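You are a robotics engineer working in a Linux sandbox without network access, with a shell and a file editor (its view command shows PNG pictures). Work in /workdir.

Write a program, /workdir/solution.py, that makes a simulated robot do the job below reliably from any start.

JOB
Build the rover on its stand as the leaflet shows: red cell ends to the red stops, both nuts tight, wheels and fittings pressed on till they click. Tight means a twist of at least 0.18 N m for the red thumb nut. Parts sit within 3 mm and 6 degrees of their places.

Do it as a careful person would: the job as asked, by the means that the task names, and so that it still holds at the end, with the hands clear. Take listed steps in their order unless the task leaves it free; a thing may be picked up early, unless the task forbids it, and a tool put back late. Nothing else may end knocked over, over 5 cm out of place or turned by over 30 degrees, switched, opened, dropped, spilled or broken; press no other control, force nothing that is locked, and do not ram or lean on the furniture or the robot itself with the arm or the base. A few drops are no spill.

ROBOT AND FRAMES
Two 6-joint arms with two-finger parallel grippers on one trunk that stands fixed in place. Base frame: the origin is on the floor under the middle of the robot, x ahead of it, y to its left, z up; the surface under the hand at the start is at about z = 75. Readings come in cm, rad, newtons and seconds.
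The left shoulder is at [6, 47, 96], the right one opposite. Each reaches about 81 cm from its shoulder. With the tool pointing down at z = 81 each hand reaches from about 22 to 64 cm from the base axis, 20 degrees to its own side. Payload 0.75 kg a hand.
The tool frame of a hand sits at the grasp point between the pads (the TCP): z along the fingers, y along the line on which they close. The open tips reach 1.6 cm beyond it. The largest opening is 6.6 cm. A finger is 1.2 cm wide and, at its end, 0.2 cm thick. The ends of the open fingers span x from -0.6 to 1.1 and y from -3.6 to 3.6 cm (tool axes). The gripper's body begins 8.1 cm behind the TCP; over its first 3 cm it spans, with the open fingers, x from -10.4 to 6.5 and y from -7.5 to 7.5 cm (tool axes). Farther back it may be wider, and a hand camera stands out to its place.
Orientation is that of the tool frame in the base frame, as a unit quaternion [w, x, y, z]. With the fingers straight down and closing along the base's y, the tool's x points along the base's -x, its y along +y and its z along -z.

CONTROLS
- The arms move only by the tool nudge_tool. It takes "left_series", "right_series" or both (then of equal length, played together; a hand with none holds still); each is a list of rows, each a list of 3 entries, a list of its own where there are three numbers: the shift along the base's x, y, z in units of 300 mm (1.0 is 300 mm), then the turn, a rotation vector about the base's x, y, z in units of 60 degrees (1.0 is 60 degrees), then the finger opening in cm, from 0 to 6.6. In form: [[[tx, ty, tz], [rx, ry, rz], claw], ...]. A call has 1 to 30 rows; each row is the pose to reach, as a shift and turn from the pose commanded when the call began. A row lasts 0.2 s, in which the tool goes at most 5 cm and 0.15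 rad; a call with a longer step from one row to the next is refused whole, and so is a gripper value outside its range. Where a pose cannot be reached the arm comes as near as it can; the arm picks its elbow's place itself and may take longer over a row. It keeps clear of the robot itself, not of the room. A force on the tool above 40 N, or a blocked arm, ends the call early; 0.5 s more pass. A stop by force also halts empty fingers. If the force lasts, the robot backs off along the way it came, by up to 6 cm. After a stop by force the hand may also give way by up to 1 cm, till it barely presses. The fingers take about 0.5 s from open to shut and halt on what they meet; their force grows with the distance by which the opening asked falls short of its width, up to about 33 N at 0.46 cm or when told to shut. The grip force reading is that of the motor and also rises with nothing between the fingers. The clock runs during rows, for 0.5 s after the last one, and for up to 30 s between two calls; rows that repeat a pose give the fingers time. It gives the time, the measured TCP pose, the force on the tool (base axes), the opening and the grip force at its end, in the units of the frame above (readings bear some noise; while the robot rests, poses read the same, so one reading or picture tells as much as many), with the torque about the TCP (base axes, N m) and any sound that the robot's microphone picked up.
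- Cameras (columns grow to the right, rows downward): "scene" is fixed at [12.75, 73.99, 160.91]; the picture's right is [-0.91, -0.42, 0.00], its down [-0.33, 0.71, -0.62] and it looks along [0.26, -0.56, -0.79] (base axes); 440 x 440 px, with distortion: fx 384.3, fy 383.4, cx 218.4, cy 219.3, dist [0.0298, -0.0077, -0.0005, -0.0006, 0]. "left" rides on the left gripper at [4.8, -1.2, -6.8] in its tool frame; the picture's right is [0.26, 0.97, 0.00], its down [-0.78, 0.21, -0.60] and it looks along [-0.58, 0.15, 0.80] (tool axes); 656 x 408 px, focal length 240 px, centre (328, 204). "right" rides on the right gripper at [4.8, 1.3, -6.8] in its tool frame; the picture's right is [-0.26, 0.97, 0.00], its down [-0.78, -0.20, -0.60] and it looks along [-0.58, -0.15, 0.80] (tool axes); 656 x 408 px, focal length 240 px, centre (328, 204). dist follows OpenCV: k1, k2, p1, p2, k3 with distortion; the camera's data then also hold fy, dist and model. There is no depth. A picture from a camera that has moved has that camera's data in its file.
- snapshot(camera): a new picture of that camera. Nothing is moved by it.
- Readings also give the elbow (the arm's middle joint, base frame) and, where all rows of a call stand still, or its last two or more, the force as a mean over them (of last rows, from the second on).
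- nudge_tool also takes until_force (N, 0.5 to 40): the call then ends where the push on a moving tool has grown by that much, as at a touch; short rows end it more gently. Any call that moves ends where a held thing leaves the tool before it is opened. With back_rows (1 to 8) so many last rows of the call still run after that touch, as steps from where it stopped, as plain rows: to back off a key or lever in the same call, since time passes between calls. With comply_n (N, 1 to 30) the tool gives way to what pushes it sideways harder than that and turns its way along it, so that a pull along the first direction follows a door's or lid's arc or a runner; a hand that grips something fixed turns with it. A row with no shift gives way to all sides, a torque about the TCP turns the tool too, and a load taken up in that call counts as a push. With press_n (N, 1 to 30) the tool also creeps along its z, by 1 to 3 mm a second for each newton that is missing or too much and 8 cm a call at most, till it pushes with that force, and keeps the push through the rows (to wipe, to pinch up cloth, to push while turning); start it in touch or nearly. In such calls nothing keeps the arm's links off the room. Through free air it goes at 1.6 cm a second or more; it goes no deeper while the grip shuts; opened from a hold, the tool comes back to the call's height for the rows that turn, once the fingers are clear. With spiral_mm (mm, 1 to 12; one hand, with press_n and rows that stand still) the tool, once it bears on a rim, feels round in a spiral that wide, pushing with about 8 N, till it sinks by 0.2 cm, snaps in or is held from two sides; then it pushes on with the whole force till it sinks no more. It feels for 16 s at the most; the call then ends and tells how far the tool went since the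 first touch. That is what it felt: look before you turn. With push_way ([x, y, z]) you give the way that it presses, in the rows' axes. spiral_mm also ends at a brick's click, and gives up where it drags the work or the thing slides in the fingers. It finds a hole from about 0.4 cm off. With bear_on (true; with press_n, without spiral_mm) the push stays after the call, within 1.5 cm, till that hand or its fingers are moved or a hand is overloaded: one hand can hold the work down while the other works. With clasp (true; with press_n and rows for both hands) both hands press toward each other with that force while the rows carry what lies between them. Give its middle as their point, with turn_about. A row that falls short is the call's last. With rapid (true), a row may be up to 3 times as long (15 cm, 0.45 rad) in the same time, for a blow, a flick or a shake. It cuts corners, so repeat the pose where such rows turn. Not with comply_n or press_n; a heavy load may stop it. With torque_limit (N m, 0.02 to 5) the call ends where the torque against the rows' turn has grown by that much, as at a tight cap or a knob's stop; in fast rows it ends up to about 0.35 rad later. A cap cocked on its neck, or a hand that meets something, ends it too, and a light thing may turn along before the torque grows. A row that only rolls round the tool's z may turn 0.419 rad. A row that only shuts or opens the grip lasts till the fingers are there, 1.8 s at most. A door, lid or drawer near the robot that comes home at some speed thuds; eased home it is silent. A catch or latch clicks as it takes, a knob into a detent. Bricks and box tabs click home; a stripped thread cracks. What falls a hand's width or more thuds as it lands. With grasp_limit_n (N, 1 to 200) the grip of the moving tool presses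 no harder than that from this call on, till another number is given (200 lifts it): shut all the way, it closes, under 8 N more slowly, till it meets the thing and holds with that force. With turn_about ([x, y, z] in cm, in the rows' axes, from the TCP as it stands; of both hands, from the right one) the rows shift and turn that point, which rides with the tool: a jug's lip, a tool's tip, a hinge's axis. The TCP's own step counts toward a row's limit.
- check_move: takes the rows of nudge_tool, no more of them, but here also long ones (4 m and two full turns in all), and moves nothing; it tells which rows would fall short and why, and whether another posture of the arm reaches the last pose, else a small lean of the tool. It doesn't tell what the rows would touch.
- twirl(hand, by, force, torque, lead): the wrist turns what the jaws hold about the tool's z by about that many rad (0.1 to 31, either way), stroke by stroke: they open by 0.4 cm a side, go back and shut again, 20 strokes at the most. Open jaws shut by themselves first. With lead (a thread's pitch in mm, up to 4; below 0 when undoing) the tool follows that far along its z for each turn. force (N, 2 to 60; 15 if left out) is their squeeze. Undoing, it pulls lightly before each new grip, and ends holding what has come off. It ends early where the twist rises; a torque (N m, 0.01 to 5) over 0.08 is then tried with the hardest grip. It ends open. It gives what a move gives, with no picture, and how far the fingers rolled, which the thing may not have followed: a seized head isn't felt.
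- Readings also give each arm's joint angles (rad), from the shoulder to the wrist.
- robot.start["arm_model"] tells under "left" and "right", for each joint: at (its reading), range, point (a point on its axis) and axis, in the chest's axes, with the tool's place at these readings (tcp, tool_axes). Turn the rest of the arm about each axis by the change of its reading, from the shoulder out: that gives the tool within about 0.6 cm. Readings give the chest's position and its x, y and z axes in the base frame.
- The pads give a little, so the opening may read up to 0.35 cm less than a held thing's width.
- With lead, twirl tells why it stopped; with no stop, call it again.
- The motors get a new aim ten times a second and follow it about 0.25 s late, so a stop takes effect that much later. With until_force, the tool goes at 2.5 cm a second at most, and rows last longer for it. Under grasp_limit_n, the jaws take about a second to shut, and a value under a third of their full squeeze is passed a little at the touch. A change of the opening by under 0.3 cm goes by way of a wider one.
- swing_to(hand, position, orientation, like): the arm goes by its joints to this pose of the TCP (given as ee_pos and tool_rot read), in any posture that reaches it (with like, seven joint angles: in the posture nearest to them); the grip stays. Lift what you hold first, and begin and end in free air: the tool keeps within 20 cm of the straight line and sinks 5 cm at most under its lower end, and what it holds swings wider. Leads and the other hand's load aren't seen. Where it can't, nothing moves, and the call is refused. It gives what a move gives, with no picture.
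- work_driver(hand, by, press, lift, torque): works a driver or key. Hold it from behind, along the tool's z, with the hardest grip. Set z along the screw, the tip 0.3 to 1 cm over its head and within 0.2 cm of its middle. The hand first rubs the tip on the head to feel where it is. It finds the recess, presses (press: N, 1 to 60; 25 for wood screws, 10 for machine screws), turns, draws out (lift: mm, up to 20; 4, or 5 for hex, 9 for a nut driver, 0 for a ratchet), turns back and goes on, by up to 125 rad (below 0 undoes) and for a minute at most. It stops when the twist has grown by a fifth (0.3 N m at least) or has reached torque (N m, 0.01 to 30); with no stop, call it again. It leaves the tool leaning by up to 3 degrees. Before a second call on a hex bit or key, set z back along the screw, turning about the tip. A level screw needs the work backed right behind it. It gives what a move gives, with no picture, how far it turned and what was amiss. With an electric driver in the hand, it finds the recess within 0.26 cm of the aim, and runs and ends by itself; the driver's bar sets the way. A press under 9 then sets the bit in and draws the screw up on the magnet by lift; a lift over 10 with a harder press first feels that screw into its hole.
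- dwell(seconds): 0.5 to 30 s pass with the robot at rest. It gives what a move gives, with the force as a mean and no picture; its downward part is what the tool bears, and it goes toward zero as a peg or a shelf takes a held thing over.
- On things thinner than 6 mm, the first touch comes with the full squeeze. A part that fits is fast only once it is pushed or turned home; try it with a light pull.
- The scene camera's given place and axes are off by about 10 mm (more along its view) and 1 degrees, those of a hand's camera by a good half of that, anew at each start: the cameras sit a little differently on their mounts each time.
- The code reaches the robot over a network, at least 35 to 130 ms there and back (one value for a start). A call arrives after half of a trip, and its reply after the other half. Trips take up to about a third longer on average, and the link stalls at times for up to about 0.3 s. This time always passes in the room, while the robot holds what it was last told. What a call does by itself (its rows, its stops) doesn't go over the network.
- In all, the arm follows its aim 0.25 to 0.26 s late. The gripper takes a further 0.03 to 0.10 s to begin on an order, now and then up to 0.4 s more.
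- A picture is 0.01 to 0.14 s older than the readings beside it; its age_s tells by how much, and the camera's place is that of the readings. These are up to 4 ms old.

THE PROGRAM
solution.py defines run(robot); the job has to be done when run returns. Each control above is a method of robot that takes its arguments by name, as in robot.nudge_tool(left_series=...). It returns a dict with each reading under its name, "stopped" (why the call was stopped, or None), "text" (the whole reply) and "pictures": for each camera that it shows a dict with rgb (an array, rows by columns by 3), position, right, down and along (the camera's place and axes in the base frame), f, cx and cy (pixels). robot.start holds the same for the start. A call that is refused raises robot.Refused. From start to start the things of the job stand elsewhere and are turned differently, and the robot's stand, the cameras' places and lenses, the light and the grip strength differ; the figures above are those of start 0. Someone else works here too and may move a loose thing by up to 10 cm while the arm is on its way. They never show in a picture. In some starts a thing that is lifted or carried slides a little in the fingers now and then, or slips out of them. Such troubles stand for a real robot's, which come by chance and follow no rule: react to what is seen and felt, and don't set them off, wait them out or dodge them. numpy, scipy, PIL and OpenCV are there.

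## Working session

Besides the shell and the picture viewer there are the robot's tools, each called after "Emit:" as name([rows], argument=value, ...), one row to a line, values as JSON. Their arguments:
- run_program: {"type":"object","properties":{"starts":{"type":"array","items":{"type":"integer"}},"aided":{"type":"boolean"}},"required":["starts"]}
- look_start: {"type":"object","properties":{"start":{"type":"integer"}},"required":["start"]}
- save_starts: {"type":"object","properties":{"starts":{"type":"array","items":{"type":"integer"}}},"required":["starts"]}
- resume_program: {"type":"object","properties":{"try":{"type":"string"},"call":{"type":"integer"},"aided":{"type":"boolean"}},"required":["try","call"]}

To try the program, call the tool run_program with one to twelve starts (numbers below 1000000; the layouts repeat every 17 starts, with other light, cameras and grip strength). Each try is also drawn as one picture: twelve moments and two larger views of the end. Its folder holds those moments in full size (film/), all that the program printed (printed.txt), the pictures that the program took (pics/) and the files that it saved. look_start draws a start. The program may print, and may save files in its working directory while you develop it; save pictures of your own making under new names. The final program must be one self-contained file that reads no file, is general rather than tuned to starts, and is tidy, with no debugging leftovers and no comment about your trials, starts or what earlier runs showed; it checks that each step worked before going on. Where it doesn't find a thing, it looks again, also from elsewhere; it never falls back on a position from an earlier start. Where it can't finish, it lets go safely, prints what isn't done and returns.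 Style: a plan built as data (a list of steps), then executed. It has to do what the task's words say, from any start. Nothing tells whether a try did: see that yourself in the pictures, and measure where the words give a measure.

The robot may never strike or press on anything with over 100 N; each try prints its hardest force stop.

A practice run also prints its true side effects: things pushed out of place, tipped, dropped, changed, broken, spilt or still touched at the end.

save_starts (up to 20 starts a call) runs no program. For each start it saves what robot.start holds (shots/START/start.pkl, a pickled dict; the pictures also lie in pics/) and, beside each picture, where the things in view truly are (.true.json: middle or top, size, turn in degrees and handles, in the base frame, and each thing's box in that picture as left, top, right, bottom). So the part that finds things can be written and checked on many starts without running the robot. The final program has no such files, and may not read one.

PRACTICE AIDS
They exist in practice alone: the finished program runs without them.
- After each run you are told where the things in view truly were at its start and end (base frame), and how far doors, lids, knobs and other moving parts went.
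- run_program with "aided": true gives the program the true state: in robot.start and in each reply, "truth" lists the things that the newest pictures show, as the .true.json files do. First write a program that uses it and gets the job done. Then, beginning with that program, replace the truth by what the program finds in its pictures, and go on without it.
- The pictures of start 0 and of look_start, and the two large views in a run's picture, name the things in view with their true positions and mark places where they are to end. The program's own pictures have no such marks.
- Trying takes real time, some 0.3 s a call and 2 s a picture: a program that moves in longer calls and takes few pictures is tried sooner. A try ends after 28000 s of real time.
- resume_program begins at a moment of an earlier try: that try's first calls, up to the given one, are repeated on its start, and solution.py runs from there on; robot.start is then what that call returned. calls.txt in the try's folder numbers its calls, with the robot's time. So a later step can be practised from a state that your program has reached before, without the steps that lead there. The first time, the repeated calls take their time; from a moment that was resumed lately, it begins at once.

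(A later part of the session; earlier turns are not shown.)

```bash
cd /workdir; cat src/h_skills.py
```

```text
# ---------------------------------------------------------------- looking, taking and setting down

SMALL = NUT, SENSOR, BOARD, BUMPER, LIDAR
PARKED = {"left": pose((30, 52, 104)) @ DOWN, "right": pose((30, -48, 104)) @ DOWN}

# Places (x, y), headings and leans from which each hand looks the table over.
SURVEY = {"left": ((41, 46, 0, -8), (33, 62, 0, -8), (31, 30, -10, -8), (45, 27, -15, 0), (33, 10, -20, -8)),
          "right": ((44, -4, 25, -5), (42, -16, 10, -8), (31, -14, 10, -8), (53, -22, 10, 12))}
# Distances, slants and swings from which a lost thing is looked for.
OUTLOOKS = (29, 12, 0), (25, 33, 55), (25, 33, -55), (35, 20, 0), (22, 10, 25), (24, 40, 0)
MID_AIR = "the other hand"


class Hemmed(Trouble):
    """No grip will do for a thing as it lies."""


def distinct(kind, poses):
    """Some poses of a thing, less those that are much like an earlier one."""
    out, axes = [], [2] if kind.round else [0, 1, 2]
    for where in poses:
        if not any(norm(carry(where, kind.middle) - carry(other, kind.middle)) < 0.6
                   and (where[:3, axes] * other[:3, axes]).sum(0).min() > 0.99 for other in out):
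            out.append(where)
    return out


class Workshop:
    """Both arms and the world: finds things, takes them and carries them."""

    def __init__(self, robot):
        self.robot, self.world = robot, World()
        self.arms = {side: Arm(robot, self.world.filter, side) for side in ("left", "right")}
        self.slots, self.clutter, self.last_grip = [], [], None
        self.shunned = {kind: np.zeros(2 * len(GRIPS[kind])) for kind in KIT}

    def holder(self, thing):
        return next((arm for arm in self.arms.values() if arm.held is thing), None)

    def obstacles(self, near=None, without=None):
        """Points on all that isn't held; close together around some place."""
        out = [self.world.chart.easel, np.zeros((1, 3)), *self.clutter]
        for thing in self.world.things:
            if thing is not without and not self.holder(thing):
                out.append(carry(thing.pose, thing.kind.coarse))
                if near is not None and norm(thing.middle - near) < thing.kind.size + 7:
                    fine = carry(thing.pose, thing.kind.fine)
                    out.append(fine[np.linalg.norm(fine - near, axis=1) < 7])
        return np.concatenate(out)

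    def travel(self, arm, target, opening=None):
        """Takes a hand to a pose by a clear way, after getting the other one out of the way."""
        for other in self.arms.values():
            if other is not arm and other.held is None and min(norm((other.pose - end)[:2, 3]) for end in (target, arm.pose)) < 36 \
                    and norm((other.pose - PARKED[other.side])[:3, 3]) > 5:
                other.go(plan_way(other, PARKED[other.side], self.obstacles()))
        path = plan_way(arm, target, self.obstacles())
        arm.claw = arm.claw if opening is None else opening
        arm.go(path)

    def look(self, arm, *first):
        """Takes a picture and measures some things in it; returns it with what came of each."""
        view = arm.snapshot()
        if arm.held is None and arm.gap > 6.4 and arm.calibrations < 5:
            arm.calibrations += arm.calibrate(view) > 0.62
        return view, *[self.world.observe(arm, view, thing) for thing in first]

    def view_from(self, arm, point, distance, slant=10, swing=0):
        """A reachable tool pose from which the camera has a point in its free middle field."""
        away = point - arm.linkage.shoulder
        for lean in range(slant, 70, 6):
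            tool = rot_z(np.arctan2(away[1], away[0]) + swing * DEG) @ rot_y((16 - lean) * DEG) @ DOWN
            sight = tool[:3, :3] @ unit([-0.3, -0.13 * arm.linkage.sign, 1])
            tool[:3, 3] = point - distance * sight - tool[:3, :3] @ arm.lens.local[:3, 3]
            if strain(arm.tool.joints_for(tool)) < 2:
                return tool
        return None

    def sweep(self, arm, tool, kinds, every_rest=False, least=SURE):
        """Looks from a pose: measures the known things and seeks some kinds."""
        self.travel(arm, self.within_reach(arm, tool), WIDEST)
        view = self.look(arm)[0]
        for kind in sorted(KIT, key=lambda kind: (kind.count > 1 and arm.side == "right" and not self.linked(), KIT.index(kind))):
            unseen = [thing for thing in self.world.of(kind) if not self.world.observe(arm, view, thing)]
            if kind.count > 1 and arm.side == "right" and not self.linked():
                continue
            if kind in kinds or any(exposure(view, kind, thing.pose)[2] > 0.5 for thing in unseen):
                self.world.discover(arm, view, kind, range(len(kind.rests) if every_rest else 1), least)
        arm.aim(view)
        self.world.chart.add(view)
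        return view

    def confirm(self, kinds):
        """Takes a close look at the things of some kinds that only one picture has shown, and forgets those that aren't there."""
        for thing in [thing for thing in self.world.things if thing.kind in kinds and not thing.fitted]:
            found = thing.credit < 1.15 and thing in self.world.things and self.look_at(thing.middle, 16 + thing.kind.size, 20, 15)
            if found:
                view = self.sweep(*found, [thing.kind], True)
                if thing in self.world.things and thing not in view.seen and exposure(view, thing.kind, thing.pose)[2] > 0.5:
                    self.world.things.remove(thing)

    def linked(self):
        """Whether it is known how the two arms stand to each other."""
        left, right = self.arms.values()
        return np.trace(right.tool.doubt(left.tool, np.array([45, 0, TABLE]))[1][:2, :2]) < 1.0

    def lacking(self, credit=0.0):
        return [kind for kind in KIT if sum(thing.credit > credit for thing in self.world.of(kind)) < kind.count]

    def survey(self):
        """Finds the whole kit."""
        for side, views in SURVEY.items():
            arm = self.arms[side]
            for stand in self.world.of(STAND)[:1] * (side == "right"):
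                for distance in (30, 36, 42):
                    tool = self.view_from(arm, stand.middle, distance, 30)
                    if tool is not None and not self.linked():
                        self.sweep(arm, tool, [])
            for x, y, yaw, lean in views:
                self.sweep(arm, pose((x, y, 98)) @ rot_z(yaw * DEG) @ rot_y(-lean * DEG) @ DOWN, self.lacking(1.6))
        self.world.chart.find_easel()
        self.confirm(KIT)
        for kind in self.lacking():
            self.seek(kind)
        if not self.world.of(STAND):
            raise Trouble("the stand isn't to be found")
        for kind in KIT:
            for thing in sorted(self.world.of(kind), key=lambda thing: -thing.credit)[kind.count:]:
                self.world.things.remove(thing)

    def look_at(self, point, distance, slant=10, swing=0):
        """The nearest free arm that can look at a point, and the tool's pose for that."""
        for arm in sorted(self.arms.values(), key=lambda arm: norm(arm.linkage.shoulder - point)):
            tool = self.view_from(arm, point, distance, slant, swing)
            if tool is not None and arm.held is None and min(*clearance(tool, WIDEST, self.obstacles()), *headroom(tool, WIDEST)) > 1.9:
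                return arm, tool
        return None

    def hinted(self, kind):
        """Close views of the free places where the pictures hinted most at some kind of thing."""
        hints = [(quality, carry(where, kind.middle)) for quality, other, where in self.world.hints
                 if other is kind and not self.world.overlapping(kind, where)]
        places = []
        for _, middle in sorted(hints, key=lambda hint: -sum(quality ** 2 for quality, near in hints if norm(near - hint[1]) < 2)):
            if all(norm(middle - place) > 5 for place in places):
                places.append(middle)
        return [(place, 19 + kind.size, 25, 0) for place in places[:4]]

    def seek(self, kind, lowest=LIKELY):
        """Looks for missing things: where they were hinted at, then all over the table, then with a lower bar."""
        table = [(np.array([x, y, TABLE]), 28, 20, swing) for swing in (0, 40) for x in (58, 36)
                 for y in ((-30, -12, 6, 24, 42, 60, 76) if x > 40 else (76, 60, 42, 24, 6, -12, -30))]
        for views, least in ((None, SURE), (table, SURE), (None, lowest)):
            for view in views or self.hinted(kind):
                found = self.look_at(*view) if kind in self.lacking() else None
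                if found:
                    self.sweep(*found, [kind], True, least)
                    self.confirm([kind] * (least == SURE and kind not in self.lacking()))

    def relocate(self, arm, view, thing):
        """Seeks a thing on the table near where it was; tells if it was found."""
        for candidate in self.world.nearby(arm, view, thing, False):
            rivals = self.world.overlapping(thing.kind, candidate.found.pose)
            if candidate.quality > SURE and not any(rival in view.seen for rival in rivals):
                self.world.adopt(arm, view, thing, candidate, True)
                return True
        return False

    def weigh(self, views, thing, guess):
        """How well a guess at a thing's pose suits some views, and its fit in the last one that shows it."""
        kind, fits = thing.kind, []
        for view in views:
            fits += filter(None, [self.world.refit(view, thing, guess, spread(0.45, 4))])
        rivals = [rival for rival in self.world.overlapping(kind, guess) if rival is not thing and any(rival in view.seen for view in views)]
        if not fits or any(rival.kind is kind for rival in rivals):
            return 0, None
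        return sum(found.quality for found in fits) / max(len(fits), 1.3) - 0.15 * bool(rivals), fits[-1]

    def recover(self, thing):
        """Finds a thing that isn't where it was, by the pose that best suits pictures from several places.

        A doubtful find counts only once the whole table has been searched."""
        kind, aim, views, rated = thing.kind, thing.middle * [1, 1, 0] + TABLE * UP, [], []
        bars = (0.64, LIKELY) if thing.sought else (0.66, 0.66)
        for outlook, least in zip(OUTLOOKS, (np.inf, SURE, SURE - 0.04, SURE - 0.08, *bars)):
            found = self.look_at(aim, *outlook)
            if not found:
                continue
            self.travel(*found, WIDEST)
            arm, view = found[0], self.look(found[0])[0]
            if not thing.lost and self.world.observe(arm, view, thing, SURE - 0.06):
                return
            views.append(view)
            fresh = sorted(self.world.nearby(arm, view, thing, True), key=lambda candidate: -candidate.quality)
            guesses = distinct(kind, [candidate.found.pose for candidate in [best for _, best in rated[:3]] + fresh])[:9]
            guesses += [twin for guess in guesses[:4] for twin in kind.twins(guess)]
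            rated = sorted(filter(lambda entry: entry[0], (self.weigh(views, thing, guess) for guess in guesses)), key=lambda entry: -entry[0])
            for merit, best in rated[:1]:
                if merit > least and best.camera is view.camera:
                    self.world.adopt(arm, view, thing, best, True, True)
                    thing.lost = False
                    return
                aim = carry(best.found.pose, kind.middle) if merit > LIKELY else aim
        self.world.things.remove(thing)
        self.seek(kind, LIKELY if thing.sought else SURE)
        if kind in self.lacking():
            thing.lost = thing.sought = True
            self.world.things.append(thing)
        raise Trouble(f"the {kind.name} isn't where it was")

    def costs(self, kind, where, without, run_up=None):
        """Costs and tool poses, for each arm and grip, of holding a thing at some pose."""
        middle = carry(where, kind.middle)
        obstacles = self.obstacles(middle, without)
        obstacles = obstacles[np.linalg.norm(obstacles - middle, axis=1) < 30]
        found = [hand_pose(arm, kind, grip, where, obstacles, run_up) for arm in self.arms.values() for grip in GRIPS[kind]]
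        costs, tools = np.array([cost for cost, _ in found]), [tool for _, tool in found]
        for k, tool in enumerate(tools):
            if tool is not None and headroom(tool, WIDEST)[1] < 2.6:
                costs[k] += self.world.chart.grazing(tool, WIDEST)
        return costs + self.shunned[kind], tools

    def bare_spots(self, thing):
        """A few places with room for a thing, away from the stand and handy for the left arm."""
        cells, room = Chart.CELLS, self.world.chart.room()
        for other in self.world.things:
            if other is not thing:
                reach = 15.5 if other.kind is STAND else min(other.kind.size, 6)
                room = np.minimum(room, np.linalg.norm((cells - other.middle)[..., :2], axis=2) - reach)
        away = np.linalg.norm((cells - self.arms["left"].linkage.shoulder)[..., :2], axis=2)
        merit = np.where((room > 0.7 * thing.kind.size + 1) & (cells[..., 0] > 28), np.minimum(room, 6) - np.abs(away - 42) / 5, -np.inf)
        spots = []
        while len(spots) < 5 and merit.max() > -2:
            spots.append(cells.reshape(-1, 3)[merit.argmax()] + 0.2 * UP)
            merit[np.linalg.norm(cells - spots[-1], axis=2) < 8] = -np.inf
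        return spots

    def resting_places(self, thing, rest=None):
        """Poses in which a thing could be set down, as a rule upright; what can roll goes only between the tray's ridges."""
        kind, obstacles, out = thing.kind, self.obstacles(without=thing), []
        rest = kind.rests[kind is ANTENNA] if rest is None else rest
        rolls = kind.round and abs(rest[2, 2]) < 0.5
        options = []
        for spot, yaw in self.slots + [(spot, 0) for spot in self.bare_spots(thing) if not rolls]:
            if rolls:
                options += [(spot, yaw - np.arctan2(rest[1, 2], rest[0, 2]) + k * PI) for k in range(2)]
            else:
                options += [(spot, k * PI / 6) for k in range(1 if kind.round else 12)]
        for spot, yaw in options:
            where = pose(spot) @ rot_z(yaw) @ pose(-carry(rest, kind.pivot) * [1, 1, 0]) @ rest
            near = obstacles[np.linalg.norm(obstacles - spot, axis=1) < kind.size + 4]
            if not len(near) or kind.hull.distance(carry(inv(where), near)).min() > 1.0:
                out.append(where)
        return out

    def relays(self, thing, goal_costs, aside=False):
        """For each arm and grip: the cost of going on to a goal by way of the table, and where the thing is set down first."""
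        stand = self.world.of(STAND)[0]
        places = [where for where in self.resting_places(thing) if not aside or norm(where[:2, 3] - stand.middle[:2]) > 18]
        if not places:
            return goal_costs + np.inf, [None] * len(goal_costs)
        table = np.array([self.costs(thing.kind, where, thing)[0] for where in places])
< truncated lines 265-287 >
...tools = self.costs(kind, thing.pose, thing)
        costs = np.where(np.repeat([arm.held is thing for arm in arms], count), np.inf, costs)
        total, stops = costs + goal_costs + (np.inf if aside else 0), [None] * len(costs)
        if total.min() > 6.5 and (thing.parent is None or self.holder(thing)) and np.isfinite(costs.min()):
            further, places = self.relays(thing, goal_costs, aside)
            if (costs + further).min() < total.min():
                total, stops = costs + further, places
            if np.isinf(total.min()) and thing.parent is None and not aside:
                stops = [MID_AIR] * len(costs)
                for k in np.argsort(costs)[:min(np.isfinite(costs).sum(), 8)]:
                    total[k] = costs[k] + self.meeting(kind, arms[k // count], GRIPS[kind][k % count], np.minimum(goal_costs, further))[0]
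        if np.isinf(total.min()):
            raise Hemmed(f"no grip takes the {kind.name} to its place")
        k = total.argmin()
        self.last_grip = kind, k
        return arms[k // count], GRIPS[kind][k % count], tools[k], stops[k]

    def take(self, thing, arm, grip, tool):
        """Grips a thing; tells False if a closer look shows that it lies otherwise than planned for."""
        kind, planned = thing.kind, thing.pose
        for back, opening in ((7, WIDEST), (kind.size / 3 + 1.8, max(grip.opening, min(WIDEST, grip.width + 2.5)))):
            aim = self.stand_off(arm, self.grip_pose(thing, grip, tool), back)
            if back == 7:
                self.travel(arm, aim, opening)
            else:
                arm.claw = opening
                arm.line(aim)
            view, seen = self.look(arm, thing)
            if thing.parent is not None:
                if not seen and not self.world.observe(arm, view, thing, 0.3, [(0, 0), (0.3, 3)]):
                    raise Trouble(f"the {kind.name} isn't seen")
            elif back == 7 and seen:
                self.world.check_ends(arm, view, thing)
            elif not (seen or self.relocate(arm, view, thing) or self.world.observe(arm, view, thing, 0.3)):
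                self.recover(thing)
                return False
            axes = [2] if kind.round else [0, 1, 2]
            if norm(carry(planned, kind.middle) - thing.middle) > 2.5 or (planned[:3, axes] * thing.pose[:3, axes]).sum(0).min() < 0.985:
                return False
        aim = self.grip_pose(thing, grip, tool)
        arm.claw = grip.opening
        near = aim @ shift(z=-min(back, 2.0))
        arm.line(near)
        arm.settle(near, 0.12, aim[:3, 2])
        arm.line(aim, stride=0.7)
        arm.settle(aim, 0.14)
        if norm(arm.miss(aim)) > 0.9:
            thing.lost = thing.parent is None and not thing.fitted
            raise Trouble(f"the fingers don't get round the {kind.name}")
        self.note_spot(thing)
        arm.heard = ""
        arm.jaws(0)
        loose, excess = thing.parent is None and not thing.fitted, arm.gap - grip.width
        if not -0.57 < excess < (0.08 if loose or self.holder(thing) and kind is not ANTENNA else 0.33):
            arm.jaws(grip.opening)
            arm.line(aim @ shift(z=-4))
            if loose and 0 < excess < 0.7:
                self.note_rim(aim, grip)
            thing.loosen(spread(0.5, 8))
            thing.lost = loose
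            raise Trouble(f"the fingers don't close on the {kind.name} alone")
        thing.attach(arm.tool, spread(0.15, 3))
        arm.held, arm.grip = thing, grip
        return True

    def stand_off(self, arm, tool, back):
        """A pose some way back along the fingers, raised till the hand's body has room."""
        obstacles = self.obstacles()
        poses = [self.within_reach(arm, shift(z=rise) @ tool @ shift(z=-back)) for rise in (0, 1, 2, 3.5, 5)]
        needed = min(1.8, clearance(tool, WIDEST, obstacles)[1])
        return next((out for out in poses if clearance(out, WIDEST, obstacles)[1] >= needed - 0.2), poses[0])

    def roofed(self, thing, where):
        """Whether some of the rover hangs over a thing at some pose."""
        rover = [carry(other.pose, other.kind.coarse) for other in self.world.things if other.fitted and other is not thing]
        above = np.concatenate([np.zeros((1, 3))] + [points - height * UP for points in rover for height in (1, 2.5, 4)])
        above = above[above[:, 2] > carry(where, thing.kind.middle)[2]]
        return thing.kind.hull.distance(carry(inv(where), above)).min(initial=9) < 0.5

    def lift(self, arm, from_table):
        """Raises the held thing, after drawing it out from under the rover if need be."""
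        thing, obstacles = arm.held, self.obstacles()
        if from_table and thing.kind in SMALL and self.roofed(thing, thing.pose):
            steps = [pose(length * rot_z(k * PI / 4)[:3, 0] + 0.3 * UP) for length in (1.5, 3, 4.5) for k in range(8)]
            steps = [step for step in steps if not self.roofed(thing, step @ thing.pose)]
            rooms = [way_room(arm, arm.tool.joints_for(between(arm.pose, step @ arm.pose, 1, 1)), obstacles, 0).min() for step in steps]
            if steps:
                arm.line(self.within_reach(arm, steps[np.minimum(rooms, 0.3).argmax()] @ arm.pose), stride=0.7)
        arm.line(self.within_reach(arm, shift(z=3.5) @ arm.pose))

    @staticmethod
    def grip_pose(thing, grip, like):
        """The tool's pose for a grip, turned about a round thing's axis so as to be like another pose."""
        if not thing.kind.round:
            return thing.pose @ grip.tool
        return nearest_spin(thing.pose, like @ inv(grip.tool)) @ grip.tool

    @staticmethod
    def within_reach(arm, tool):
        """A pose, drawn toward the shoulder as far as the arm needs."""
        inward = unit((arm.linkage.shoulder - tool[:3, 3]) * [1, 1, 0])
        for _ in range(12):
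            if arm.tool.joints_for(tool)[2] + arm.tool.offsets[2] > CRANK + 0.22:
                break
            tool = pose(0.4 * inward) @ tool
        return tool

    def note_spot(self, thing):
        """Remembers where a thing is taken from, and the slot or the bare floor that it leaves."""
        kind, where, chart = thing.kind, thing.pose, self.world.chart
        if thing.taken_from is None and kind in (MOTOR, CELL, WHEEL) and abs(where[2, 2]) < 0.2:
            self.slots.append((np.r_[carry(where, kind.pivot)[:2], TABLE + 0.45], np.arctan2(where[1, 2], where[0, 2])))
        if thing.taken_from is None and kind is CHASSIS:
            chart.bare[chart.cell(carry(where, kind.fine * 0.9))] = True
        if thing.parent is None and (thing.taken_from is None or carry(where, kind.hull.corners)[:, 2].min() < TABLE + 1.2):
            thing.taken_from = where

    def note_rim(self, tool, grip):
        """Remembers that something low, like a tray's rim, runs by one of the open fingers of a tool."""
        along = unit(np.cross(tool[:3, 1], UP))
        tips = carry(tool, TIP + np.outer(SIGNS, Y) * (grip.opening / 2 + 0.1))
        self.clutter.append(np.array([tip + a * along + b * UP for tip in tips for a in np.arange(-3, 3.1, 0.4) for b in (0, 0.4, 0.8)]))

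    def holds(self, arm, view=None):
        """Measures the held thing anew, as it may have slid; tells if it was seen."""
        return self.world.observe(arm, view or self.look(arm)[0], arm.held, 0.2, [(0.05, 1), (0.3, 7), (0.6, 14)])

    @staticmethod
    def check_grip(arm):
        """Notes a thing that has slipped out as lost, somewhere under the hand."""
        thing = arm.held
        if thing is not None and arm.gap < 0.5 * arm.grip.width - 0.1:
            thing.attach(None, spread(0.1, 2))
            arm.held = None
            if not thing.fitted:
                thing.local[2, 3] -= thing.middle[2] - TABLE - 1
                thing.lost = True
            raise Trouble(f"the {thing.kind.name} slipped out")

    def check_hold(self, arm, *others):
        """Measures the held thing and some others; tells which of these were seen."""
        self.check_grip(arm)
        view = self.look(arm)[0]
        seen = [self.world.observe(arm, view, other, 0.45) for other in others]
        if not self.holds(arm, view):
            raise Trouble(f"the {arm.held.kind.name} isn't seen in the fingers")
        return view, *seen

    def in_sight(self, arm, tool, thing):
        """What share of a thing the camera would show from a tool pose, past the hand and its load."""
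        lens = Lens(tool @ arm.lens.local, middle=(328, 204), shape=(408, 656))
        lens.blockers = placed(fingers(arm.gap) + knuckles(arm.gap), tool)
        load = [] if arm.held is None else placed(arm.held.kind.solids, tool @ arm.held.local)
        return exposure(lens, thing.kind, thing.pose, load)[2] * np.isfinite(strain(arm.tool.joints_for(tool)))

    def peek(self, arm, over, base):
        """Measures a thing that the load would hide from a pose by looking past the load."""
        obstacles, options = self.obstacles(), []
        for aside, k in itertools.product((7, 11, 15, 19), range(8)):
            tool = pose(aside * rot_z(k * PI / 4)[:3, 0] + 3 * UP) @ over
            if way_room(arm, [arm.tool.joints_for(tool)], obstacles)[0] > 1.5:
                options.append((min(self.in_sight(arm, tool, base), 0.8) - 0.015 * aside, tool))
        seen = None
        for _, tool in sorted(options, key=lambda option: -option[0])[:3]:
            self.travel(arm, tool)
            seen = self.check_hold(arm, base)[1]
            if seen:
                return
        if seen is False or np.trace(base.doubt(arm.tool)[1][:2, :2]) > 0.4 ** 2:
            raise Trouble(f"the {base.kind.name} isn't seen")

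    def let_go(self, arm, parent=None):
        """Opens the fingers and draws the hand back."""
        arm.held.attach(parent, spread(0.1, 2))
        arm.held = None
        arm.jaws(arm.grip.opening)
        arm.line(self.stand_off(arm, arm.pose, 4.5))

    def laying(self, arm, where):
        """The cost of giving the held thing some pose, and the tool's pose for that."""
        kind = arm.held.kind
        return hand_pose(arm, kind, arm.grip, where, self.obstacles(carry(where, kind.middle)))

    def put_back(self, arm):
        """Lays the held thing where it was taken from, or else in the free place that suits the grip best."""
        thing, places = arm.held, [arm.held.taken_from]
        for rest in (None, *thing.kind.rests):
            if np.isinf([self.laying(arm, where)[0] for where in places]).all():
                places += self.resting_places(thing, rest)
        self.set_down(arm, min(places, key=lambda where: self.laying(arm, where)[0]))

    def set_down(self, arm, where):
        """Lays the held thing down; from a little higher if it can't be seen how that sits in the fingers."""
        thing = arm.held
        tool = self.laying(arm, where)[1]
        if tool is None:
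            raise Trouble(f"there is no room to set the {thing.kind.name} down")
        self.travel(arm, self.within_reach(arm, shift(z=3) @ tool))
        self.check_grip(arm)
        sure = self.holds(arm)
        arm.line(shift(z=1.2) @ self.hand_for(arm, where, tool))
        arm.settle(shift(z=1.2) @ self.hand_for(arm, where, tool), 0.1 if thing.kind is ANTENNA else 0.25, UP)
        arm.bear(shift(z=-0.2 if sure else 0.4) @ self.hand_for(arm, where, tool))
        self.let_go(arm)
        thing.loosen(spread(0.2, 3))
        thing.lost = not sure

    @staticmethod
    def hand_for(arm, where, like):
        """The tool's pose that gives the held thing some pose."""
        thing = arm.held
        return (nearest_spin(where, like @ thing.local) if thing.kind.round else where) @ inv(thing.local)

    def hand_over(self, giver, goal_costs):
        """Holds a thing out between the arms till the other hand has it; returns that hand, and where it is to set the thing down."""
        thing, sign = giver.held, giver.linkage.sign
        hand = Thing(self.world.filter, hand_kind(giver.grip.width))
        if giver.grip is OFFER:
            tool = pose((36, 0, 90)) @ rot_z(sign * 75 * DEG - np.arctan2(*OFFER.tool[1::-1, 2])) @ OFFER.tool
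        else:
            tool = self.meeting(thing.kind, giver, giver.grip, np.minimum(goal_costs, self.relays(thing, goal_costs)[0]))[1]
        if tool is None:
            raise Trouble(f"the other hand can't take the {thing.kind.name}")
        self.travel(giver, tool)
        self.check_hold(giver)
        hand.reset(giver.tool, np.eye(4), spread(0.01, 0.1))
        self.world.things.append(hand)
        try:
            arm, grip, tool, relay = self.route(thing, goal_costs)
            if not self.take(thing, arm, grip, tool):
                raise Trouble(f"the {thing.kind.name} has shifted in the fingers")
        finally:
            self.world.things.remove(hand)
        giver.jaws(max(giver.grip.opening, 3))
        if giver.gap < giver.claw - 0.3:
            giver.jaws(0)
            self.let_go(arm, giver.tool)
            raise Trouble("the fingers of the two hands have caught each other")
        giver.held = None
        giver.line(giver.pose @ shift(z=-9))
        return arm, relay

    def free(self, thing):
        """Lays aside the loose neighbour that leaves the fingers no room at a thing; tells if there was one."""
        things = self.world.things
        for other in sorted(things, key=lambda other: norm(other.middle - thing.middle))[1:4]:
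            if other.parent is None and not other.fitted and other.kind.size < 6:
                self.world.things = [each for each in things if each is not other]
                cost = self.costs(thing.kind, thing.pose, thing)[0].min()
                self.world.things = things
                if cost < min(self.costs(thing.kind, thing.pose, thing)[0].min() - 3, 20):
                    self.fetch(other, np.zeros(2 * len(GRIPS[other.kind])), True)
                    return True
        return False

    def fetch(self, thing, goal_costs, aside=False):
        """Gets a thing into a hand that suits a goal, by way of the table or the other hand where need be; or lays it aside."""
        for _ in range(10):
            if thing.lost:
                self.recover(thing)
            from_table = thing.parent is None
            try:
                arm, grip, tool, relay = self.route(thing, goal_costs, aside)
            except Hemmed:
                if aside or not from_table or not self.free(thing):
                    thing.lost = from_table
                    raise
                continue
            if self.take(thing, arm, grip, tool):
                self.lift(arm, from_table)
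                if relay is MID_AIR:
                    arm, relay = self.hand_over(arm, goal_costs)
                if relay is not None:
                    self.set_down(arm, relay)
                if relay is None or aside:
                    return arm
        raise Trouble(f"the {thing.kind.name} couldn't be taken")
```

```bash
cd /workdir; sed -n 262,290p src/h_skills.py; cat src/j_run.py; cat src/b_parts.py
```

```text
        if not places:
            return goal_costs + np.inf, [None] * len(goal_costs)
        table = np.array([self.costs(thing.kind, where, thing)[0] for where in places])
        onward = (table + goal_costs).min(1)
        for _ in range(2):
            onward = np.minimum(onward, (table + (table + onward[:, None]).min(0) + 2.5).min(1))
        sums = table + onward[:, None] + 2
        return sums.min(0), [places[k] for k in sums.argmin(0)]

    def meeting(self, kind, giver, grip, further):
        """The cheapest way to hold a thing out for the other hand, whose grips have some further costs: cost and tool pose."""
        taker, further = next((arm, costs) for arm, costs in zip(self.arms.values(), further.reshape(2, -1)) if arm is not giver)
        hand, best = hand_kind(grip.width), (np.inf, None)
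        points = np.r_[hand.coarse, hand.fine[hand.fine[:, 2] > -2]]
        for lean, roll in itertools.product((40, 55, 70), range(0, 360, 45)):
            tool = pose((37, 0, 94)) @ rot_z(giver.linkage.sign * 75 * DEG) @ rot_y(-lean * DEG) @ DOWN @ rot_z(roll * DEG)
            for other, cost in zip(GRIPS[kind], further + strain(giver.tool.joints_for(tool))):
                if cost + 1 < best[0] and other.tool[:3, 2] @ grip.tool[:3, 2] < 0.5:
                    cost += hand_pose(taker, kind, other, tool @ inv(grip.tool), carry(tool, points))[0]
                    best = min(best, (cost, tool), key=lambda entry: entry[0])
        return best

    def route(self, thing, goal_costs, aside=False):
        """The first leg of the cheapest way to a goal: arm, grip, tool pose, and where the thing goes first, if anywhere."""
        kind, arms, count = thing.kind, list(self.arms.values()), len(GRIPS[thing.kind])
        costs, tools = self.costs(kind, thing.pose, thing)
        costs = np.where(np.repeat([arm.held is thing for arm in arms], count), np.inf, costs)
        total, stops = costs + goal_costs + (np.inf if aside else 0), [None] * len(costs)
        if total.min() > 6.5 and (thing.parent is None or self.holder(thing)) and np.isfinite(costs.min()):


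# ---------------------------------------------------------------- the plan

def steps(seats):
    """The steps that fit some parts: what each is called, what does it, and with what."""
    out = []
    for seat in seats:
        out.append((f"fit the {seat.name}", Builder.mount, [seat]))
        if seat.hold == "screws":
            out.append((f"tighten the {seat.name}", Builder.screw, [seat]))
    return out


PLAN = [
    ("find the kit", Builder.survey, []),
    ("make room round the stand", Builder.arrange, []),
    *steps(SEATS[:7]),
    ("make room round the chassis", Builder.clear, []),
    *steps(SEATS[7:]),
    ("look the rover over", Builder.inspect, []),
]
ATTEMPTS = 6


def attempt(builder, name, action, arguments):
    """Does something; tells if it went without trouble."""
    try:
        action(builder, *arguments)
        return True
    except (Trouble, builder.robot.Refused) as trouble:
        print(f"{name}: {trouble}")
        return False


def carry_out(builder, step):
    """Does a step, regrouping and trying anew after trouble; tells if it is done."""
    for number in range(ATTEMPTS):
        if attempt(builder, *step):
            return True
        any(attempt(builder, "regroup", Builder.regroup, [number > 0]) for _ in range(3))
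    return False


def run(robot):
    builder = Builder(robot)
    left = list(itertools.dropwhile(functools.partial(carry_out, builder), PLAN))
    carry_out(builder, ("park the hands", Builder.park, []))
    print("not done: " + ", ".join(name for name, _, _ in left) if left else "the rover is built")


# ---------------------------------------------------------------- the things on the table

SIGNS = (1, -1)
LYING = rot_y(PI / 2)


def guide(xs, ys, zs, material, lead_x=0.0, lead_y=0.0):
    """A wall whose first x and y faces are bevelled at the top."""
    top = (xs[0] + np.sign(xs[1] - xs[0]) * lead_x, xs[1]), (ys[0] + np.sign(ys[1] - ys[0]) * lead_y, ys[1])
    return Solid([*itertools.product(xs, ys, (zs[0], zs[1] - 0.18)), *itertools.product(*top, zs[1:])], material)


def stand_shape():
    pins = [lathe([(0, 0.375), (0.6, 0.375), (0.9, 0.22)], "metal", 0, 2.2 * s) for s in SIGNS]
    return [slab((-7.5, 7.5), (-5, 5), (-2.7, -1.76), 0.15, "slate"),
            slab((-5.53, 5.53), (-4.21, 4.21), (-1.76, 0), 0.1, "wood"), *pins]


def chassis_shape():
    holes = [rod((0, 0.4), 0.43, "open", 0, 2.2 * s) for s in SIGNS]
    solids = [slab((-9.49, 11.4), (-5.8, 5.8), (0, 0.4), 1.0, "orange", holes)]
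    for a in SIGNS:
        solids += [box((9.23 * a, 9.5 * a), (-4, 4), (0.4, 2.89), "orange"), rod((0.4, 2.95), 0.7, "orange", 0, 4.7 * a),
                   lathe([(2.95, 0.29), (3.81, 0.29), (4.0, 0.2)], "metal", 0, 4.7 * a),
                   lathe([(0.4, 0.3), (1.38, 0.3), (1.5, 0.21)], "orange", 10.5, 2.8 * a),
                   box((6.2 * a - 1.35, 6.2 * a + 1.35), (-0.2, 0.2), (0.4, 1.59), "orange")]
        for b in SIGNS:
            solids.append(guide((2 * a - 1.23, 2 * a + 1.23), (3.35 * b, 3.69 * b), (0.4, 2.1),
                                "red" if a == b else "black", lead_y=0.12))
            for c in SIGNS:
                xs = (6.2 * a + 1.35 * c, 6.2 * a + 1.65 * c)
                solids += [guide(xs, (0.2 * b, b), (0.4, 2.1), "orange", 0.12),
                           guide(xs, (4.6 * b, 5.55 * b), (0.4, 2.1), "orange", 0.12),
                           guide((6.2 * a + 0.41 * c, xs[1]), (5.55 * b, 5.8 * b), (0.4, 2.11), "orange", 0.12, 0.12),
                           guide((2 * a + 0.98 * c, 2 * a + 1.23 * c), (2.41 * b, 3.35 * b), (0.4, 1.46), "black", 0.1)]
    return solids


def motor_shape():
    return [rod((0, 0.44), 1.2, "black"), rod((0.44, 3.04), 1.21, "metal"), rod((3.04, 5.13), 1.245, "steel"),
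            rod((5.13, 5.39), 0.355, "steel"), rod((5.39, 6.72), 0.28, "metal")]


def cell_shape():
    return [rod((0, 5.45), 0.9, "teal"), rod((5.45, 6.39), 0.9, "red"), rod((6.39, 6.5), 0.42, "metal")]


def bumper_shape():
    holes = [rod((0, 1.37), 0.31, "open", 0, 2.8 * s) for s in SIGNS]
    lamps = [rod((0.79, 1.0), 0.42, "yellow").at(shift(0, 0.8 * s, 2.19) @ LYING) for s in SIGNS]
    strip = lathe([(-4.88, 0.2), (-4.52, 0.45), (4.52, 0.45), (4.88, 0.2)], "black").at(shift(1, 0, 0.69) @ rot_x(PI / 2))
    return [slab((-0.78, 0.9), (-4.79, 4.79), (0, 1.37), 0.4, "white", holes),
            slab((-0.72, 0.79), (-1.59, 1.59), (1.37, 2.64), 0.15, "white"), strip, *lamps]


def deck_shape():
    holes = [rod((0, 0.3), 0.35, "open", 0, 4.7 * s) for s in SIGNS]
    headers = [box((-7.6, -3.22), (1.75 * s, 2.28 * s), (0.3, 1.14), "black") for s in SIGNS]
    return [slab((-9.5, 9.5), (-5.6, 5.6), (0.05, 0.3), 1.0, "blue", holes), *headers,
            rod((0.3, 2.81), 1.29, "blue", 2.4, 0, [rod((1.75, 2.81), 0.83, "blue", 2.4, 0)]),
            box((7.65, 8.8), (-1.08, 1.08), (0.3, 1.19), "slate"),
            rod((0.3, 1.5), 0.66, "yellow", -8.22, 4.5, [rod((0.3, 1.5), 0.4, "open", -8.22, 4.5)])]


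def nut_shape():
    knob = [(0.6, 1.2), (0.7, 1.28), (1.5, 1.28), (1.6, 1.19)]
    return [lathe(knob, "red", holes=[rod((0.6, 1.6), 0.32, "red")]), rod((0, 0.6), 0.8, "red")]


def sensor_shape():
    eyes = [rod((-0.46, 0.74), 0.8, "metal").at(shift(0, 1.32 * s, 2.15) @ LYING) for s in SIGNS]
    return [box((-0.62, -0.46), (-2.25, 2.25), (1.1, 3.2), "blue"), box((-0.6, 0.55), (-0.9, 0.9), (0.72, 1.1), "black"),
            box((-0.03, 0.03), (-0.71, 0.71), (0, 0.72), "yellow"), *eyes]


def board_shape():
    solids = [box((-3, 3), (-2.4, 2.4), (1.11, 1.27), "green"), box((-3, -1.6), (-0.62, 0.62), (1.27, 2.2), "metal"),
              box((-0.1, 1.28), (-0.69, 0.69), (1.27, 1.38), "black"), rod((1.27, 1.89), 0.3, "slate", 2.19, 0.82),
              box((2.03, 2.28), (-1.13, -0.43), (1.27, 1.56), "metal")]
    for s in SIGNS:
        solids += [box((-2.03, 2.03), (1.76 * s, 2.22 * s), (1.27, 1.84), "black"),
                   box((-2.03, 2.03), (1.87 * s, 2.13 * s), (0.7, 1.11), "black"),
                   box((-1.95, 1.95), (1.97 * s, 2.03 * s), (0, 0.7), "faint")]
    return solids


def antenna_shape():
    return [rod((0, 0.84), 0.29, "faint"), lathe([(0.84, 0.6), (3.45, 0.6), (3.85, 0.414)], "black"),
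            lathe([(3.85, 0.414), (8.54, 0.317), (8.68, 0.13)], "black")]


def lidar_shape():
    return [rod((0, 0.95), 0.8, "white"), rod((0.95, 2.23), 2.38, "white"), rod((2.23, 3.0), 2.2, "slate"),
            lathe([(3.0, 2.38), (3.48, 2.38), (3.8, 2.14)], "white")]


def wheel_shape():
    return [rod((0, 1.2), 0.77, "yellow"), rod((1.2, 3.41), 2.22, "yellow"),
            lathe([(1.22, 2.65), (1.48, 2.94), (3.1, 2.94), (3.39, 2.65)], "black")]


class Kind:
    """A sort of thing. Its key material draws the eye; downs are the sides it can lie on, the usual one first."""

    def __init__(self, name, count, solids, key, clarity, downs, is_round=False, raised=0.2, flatness=(0.5, 5)):
        self.name, self.count, self.solids, self.key, self.round = name, count, solids, CODE[key], is_round
        self.raised, self.flatness, self.clarity = raised, flatness, clarity
        corners = np.concatenate([solid.corners for solid in solids])
        self.low, self.high = corners.min(0), corners.max(0)
        self.middle, self.size = (self.low + self.high) / 2, norm(self.high - self.low) / 2
        self.hull = Solid(corners[ConvexHull(corners).vertices], "open")
        self.points, self.normals, self.materials = skin(solids, max(0.3, self.size / 28))
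        self.sample = thinned(self.points + 50 * self.materials[:, None], self.size / 14)
        self.fine, self.coarse = (self.points[thinned(self.points, spacing)] for spacing in (0.4, 1.3))
        biggest = max(solids, key=lambda solid: solid.radius)
        self.pivot = {"chassis": np.zeros(3), "motor": np.array([0, 0, 2.6]), "cell": self.middle}.get(name, biggest.centre)
        self.rests = []
        for down in downs:
            lying = pose(axes=turn_onto(unit(down), [0, 0, -1]))
            self.rests.append(shift(z=-carry(lying, corners)[:, 2].min()) @ lying)

    def twins(self, where):
        """The pose turned end for end, if that looks much the same."""
        if self.round and abs(where[2, 2]) > 0.9 or self.name == "stand":
            return []
        pivot = carry(where, self.pivot)
        return [pose(pivot) @ rot_z(PI) @ pose(-pivot) @ where]


UNDER, OVER, FRONT, BACK, FLANK = (0, 0, -1), (0, 0, 1), (1, 0, 0), (-1, 0, 0), (0, 1, 0)
STAND = Kind("stand", 1, stand_shape(), "wood", 0.69, [UNDER], raised=0, flatness=(0.05, 0.2))
CHASSIS = Kind("chassis", 1, chassis_shape(), "orange", 0.54, [UNDER, OVER], raised=0.4, flatness=(0.3, 1))
DECK = Kind("deck", 1, deck_shape(), "blue", 0.54, [UNDER, OVER], raised=0.9)
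WHEEL = Kind("wheel", 4, wheel_shape(), "black", 0.67, [FRONT, OVER, (0.5, 0, -1)], True, 0.4, (0.3, 3))
CELL = Kind("cell", 2, cell_shape(), "teal", 0.5, [FRONT, UNDER], True, 0.4, (0.3, 3))
MOTOR = Kind("motor", 4, motor_shape(), "metal", 0.66, [FRONT, UNDER], True, 0.4, (0.3, 3))
BOARD = Kind("board", 1, board_shape(), "green", 0.54, [UNDER, OVER])
NUT = Kind("nut", 2, nut_shape(), "red", 0.77, [UNDER, OVER, (1.5, 0, -1), FRONT], True)
BUMPER = Kind("bumper", 1, bumper_shape(), "black", 0.52, [UNDER, BACK, FRONT, OVER], raised=0.4)
LIDAR = Kind("lidar", 1, lidar_shape(), "white", 0.64, [UNDER, (0.6, 0, -1), OVER, FRONT], True)
SENSOR = Kind("sensor", 1, sensor_shape(), "blue", 0.46, [FRONT, BACK, UNDER, OVER, FLANK])
ANTENNA = Kind("antenna", 1, antenna_shape(), "black", 0.76, [UNDER, FRONT], True, 0.4)
KIT = STAND, CHASSIS, DECK, WHEEL, CELL, MOTOR, BOARD, NUT, BUMPER, LIDAR, SENSOR, ANTENNA
```

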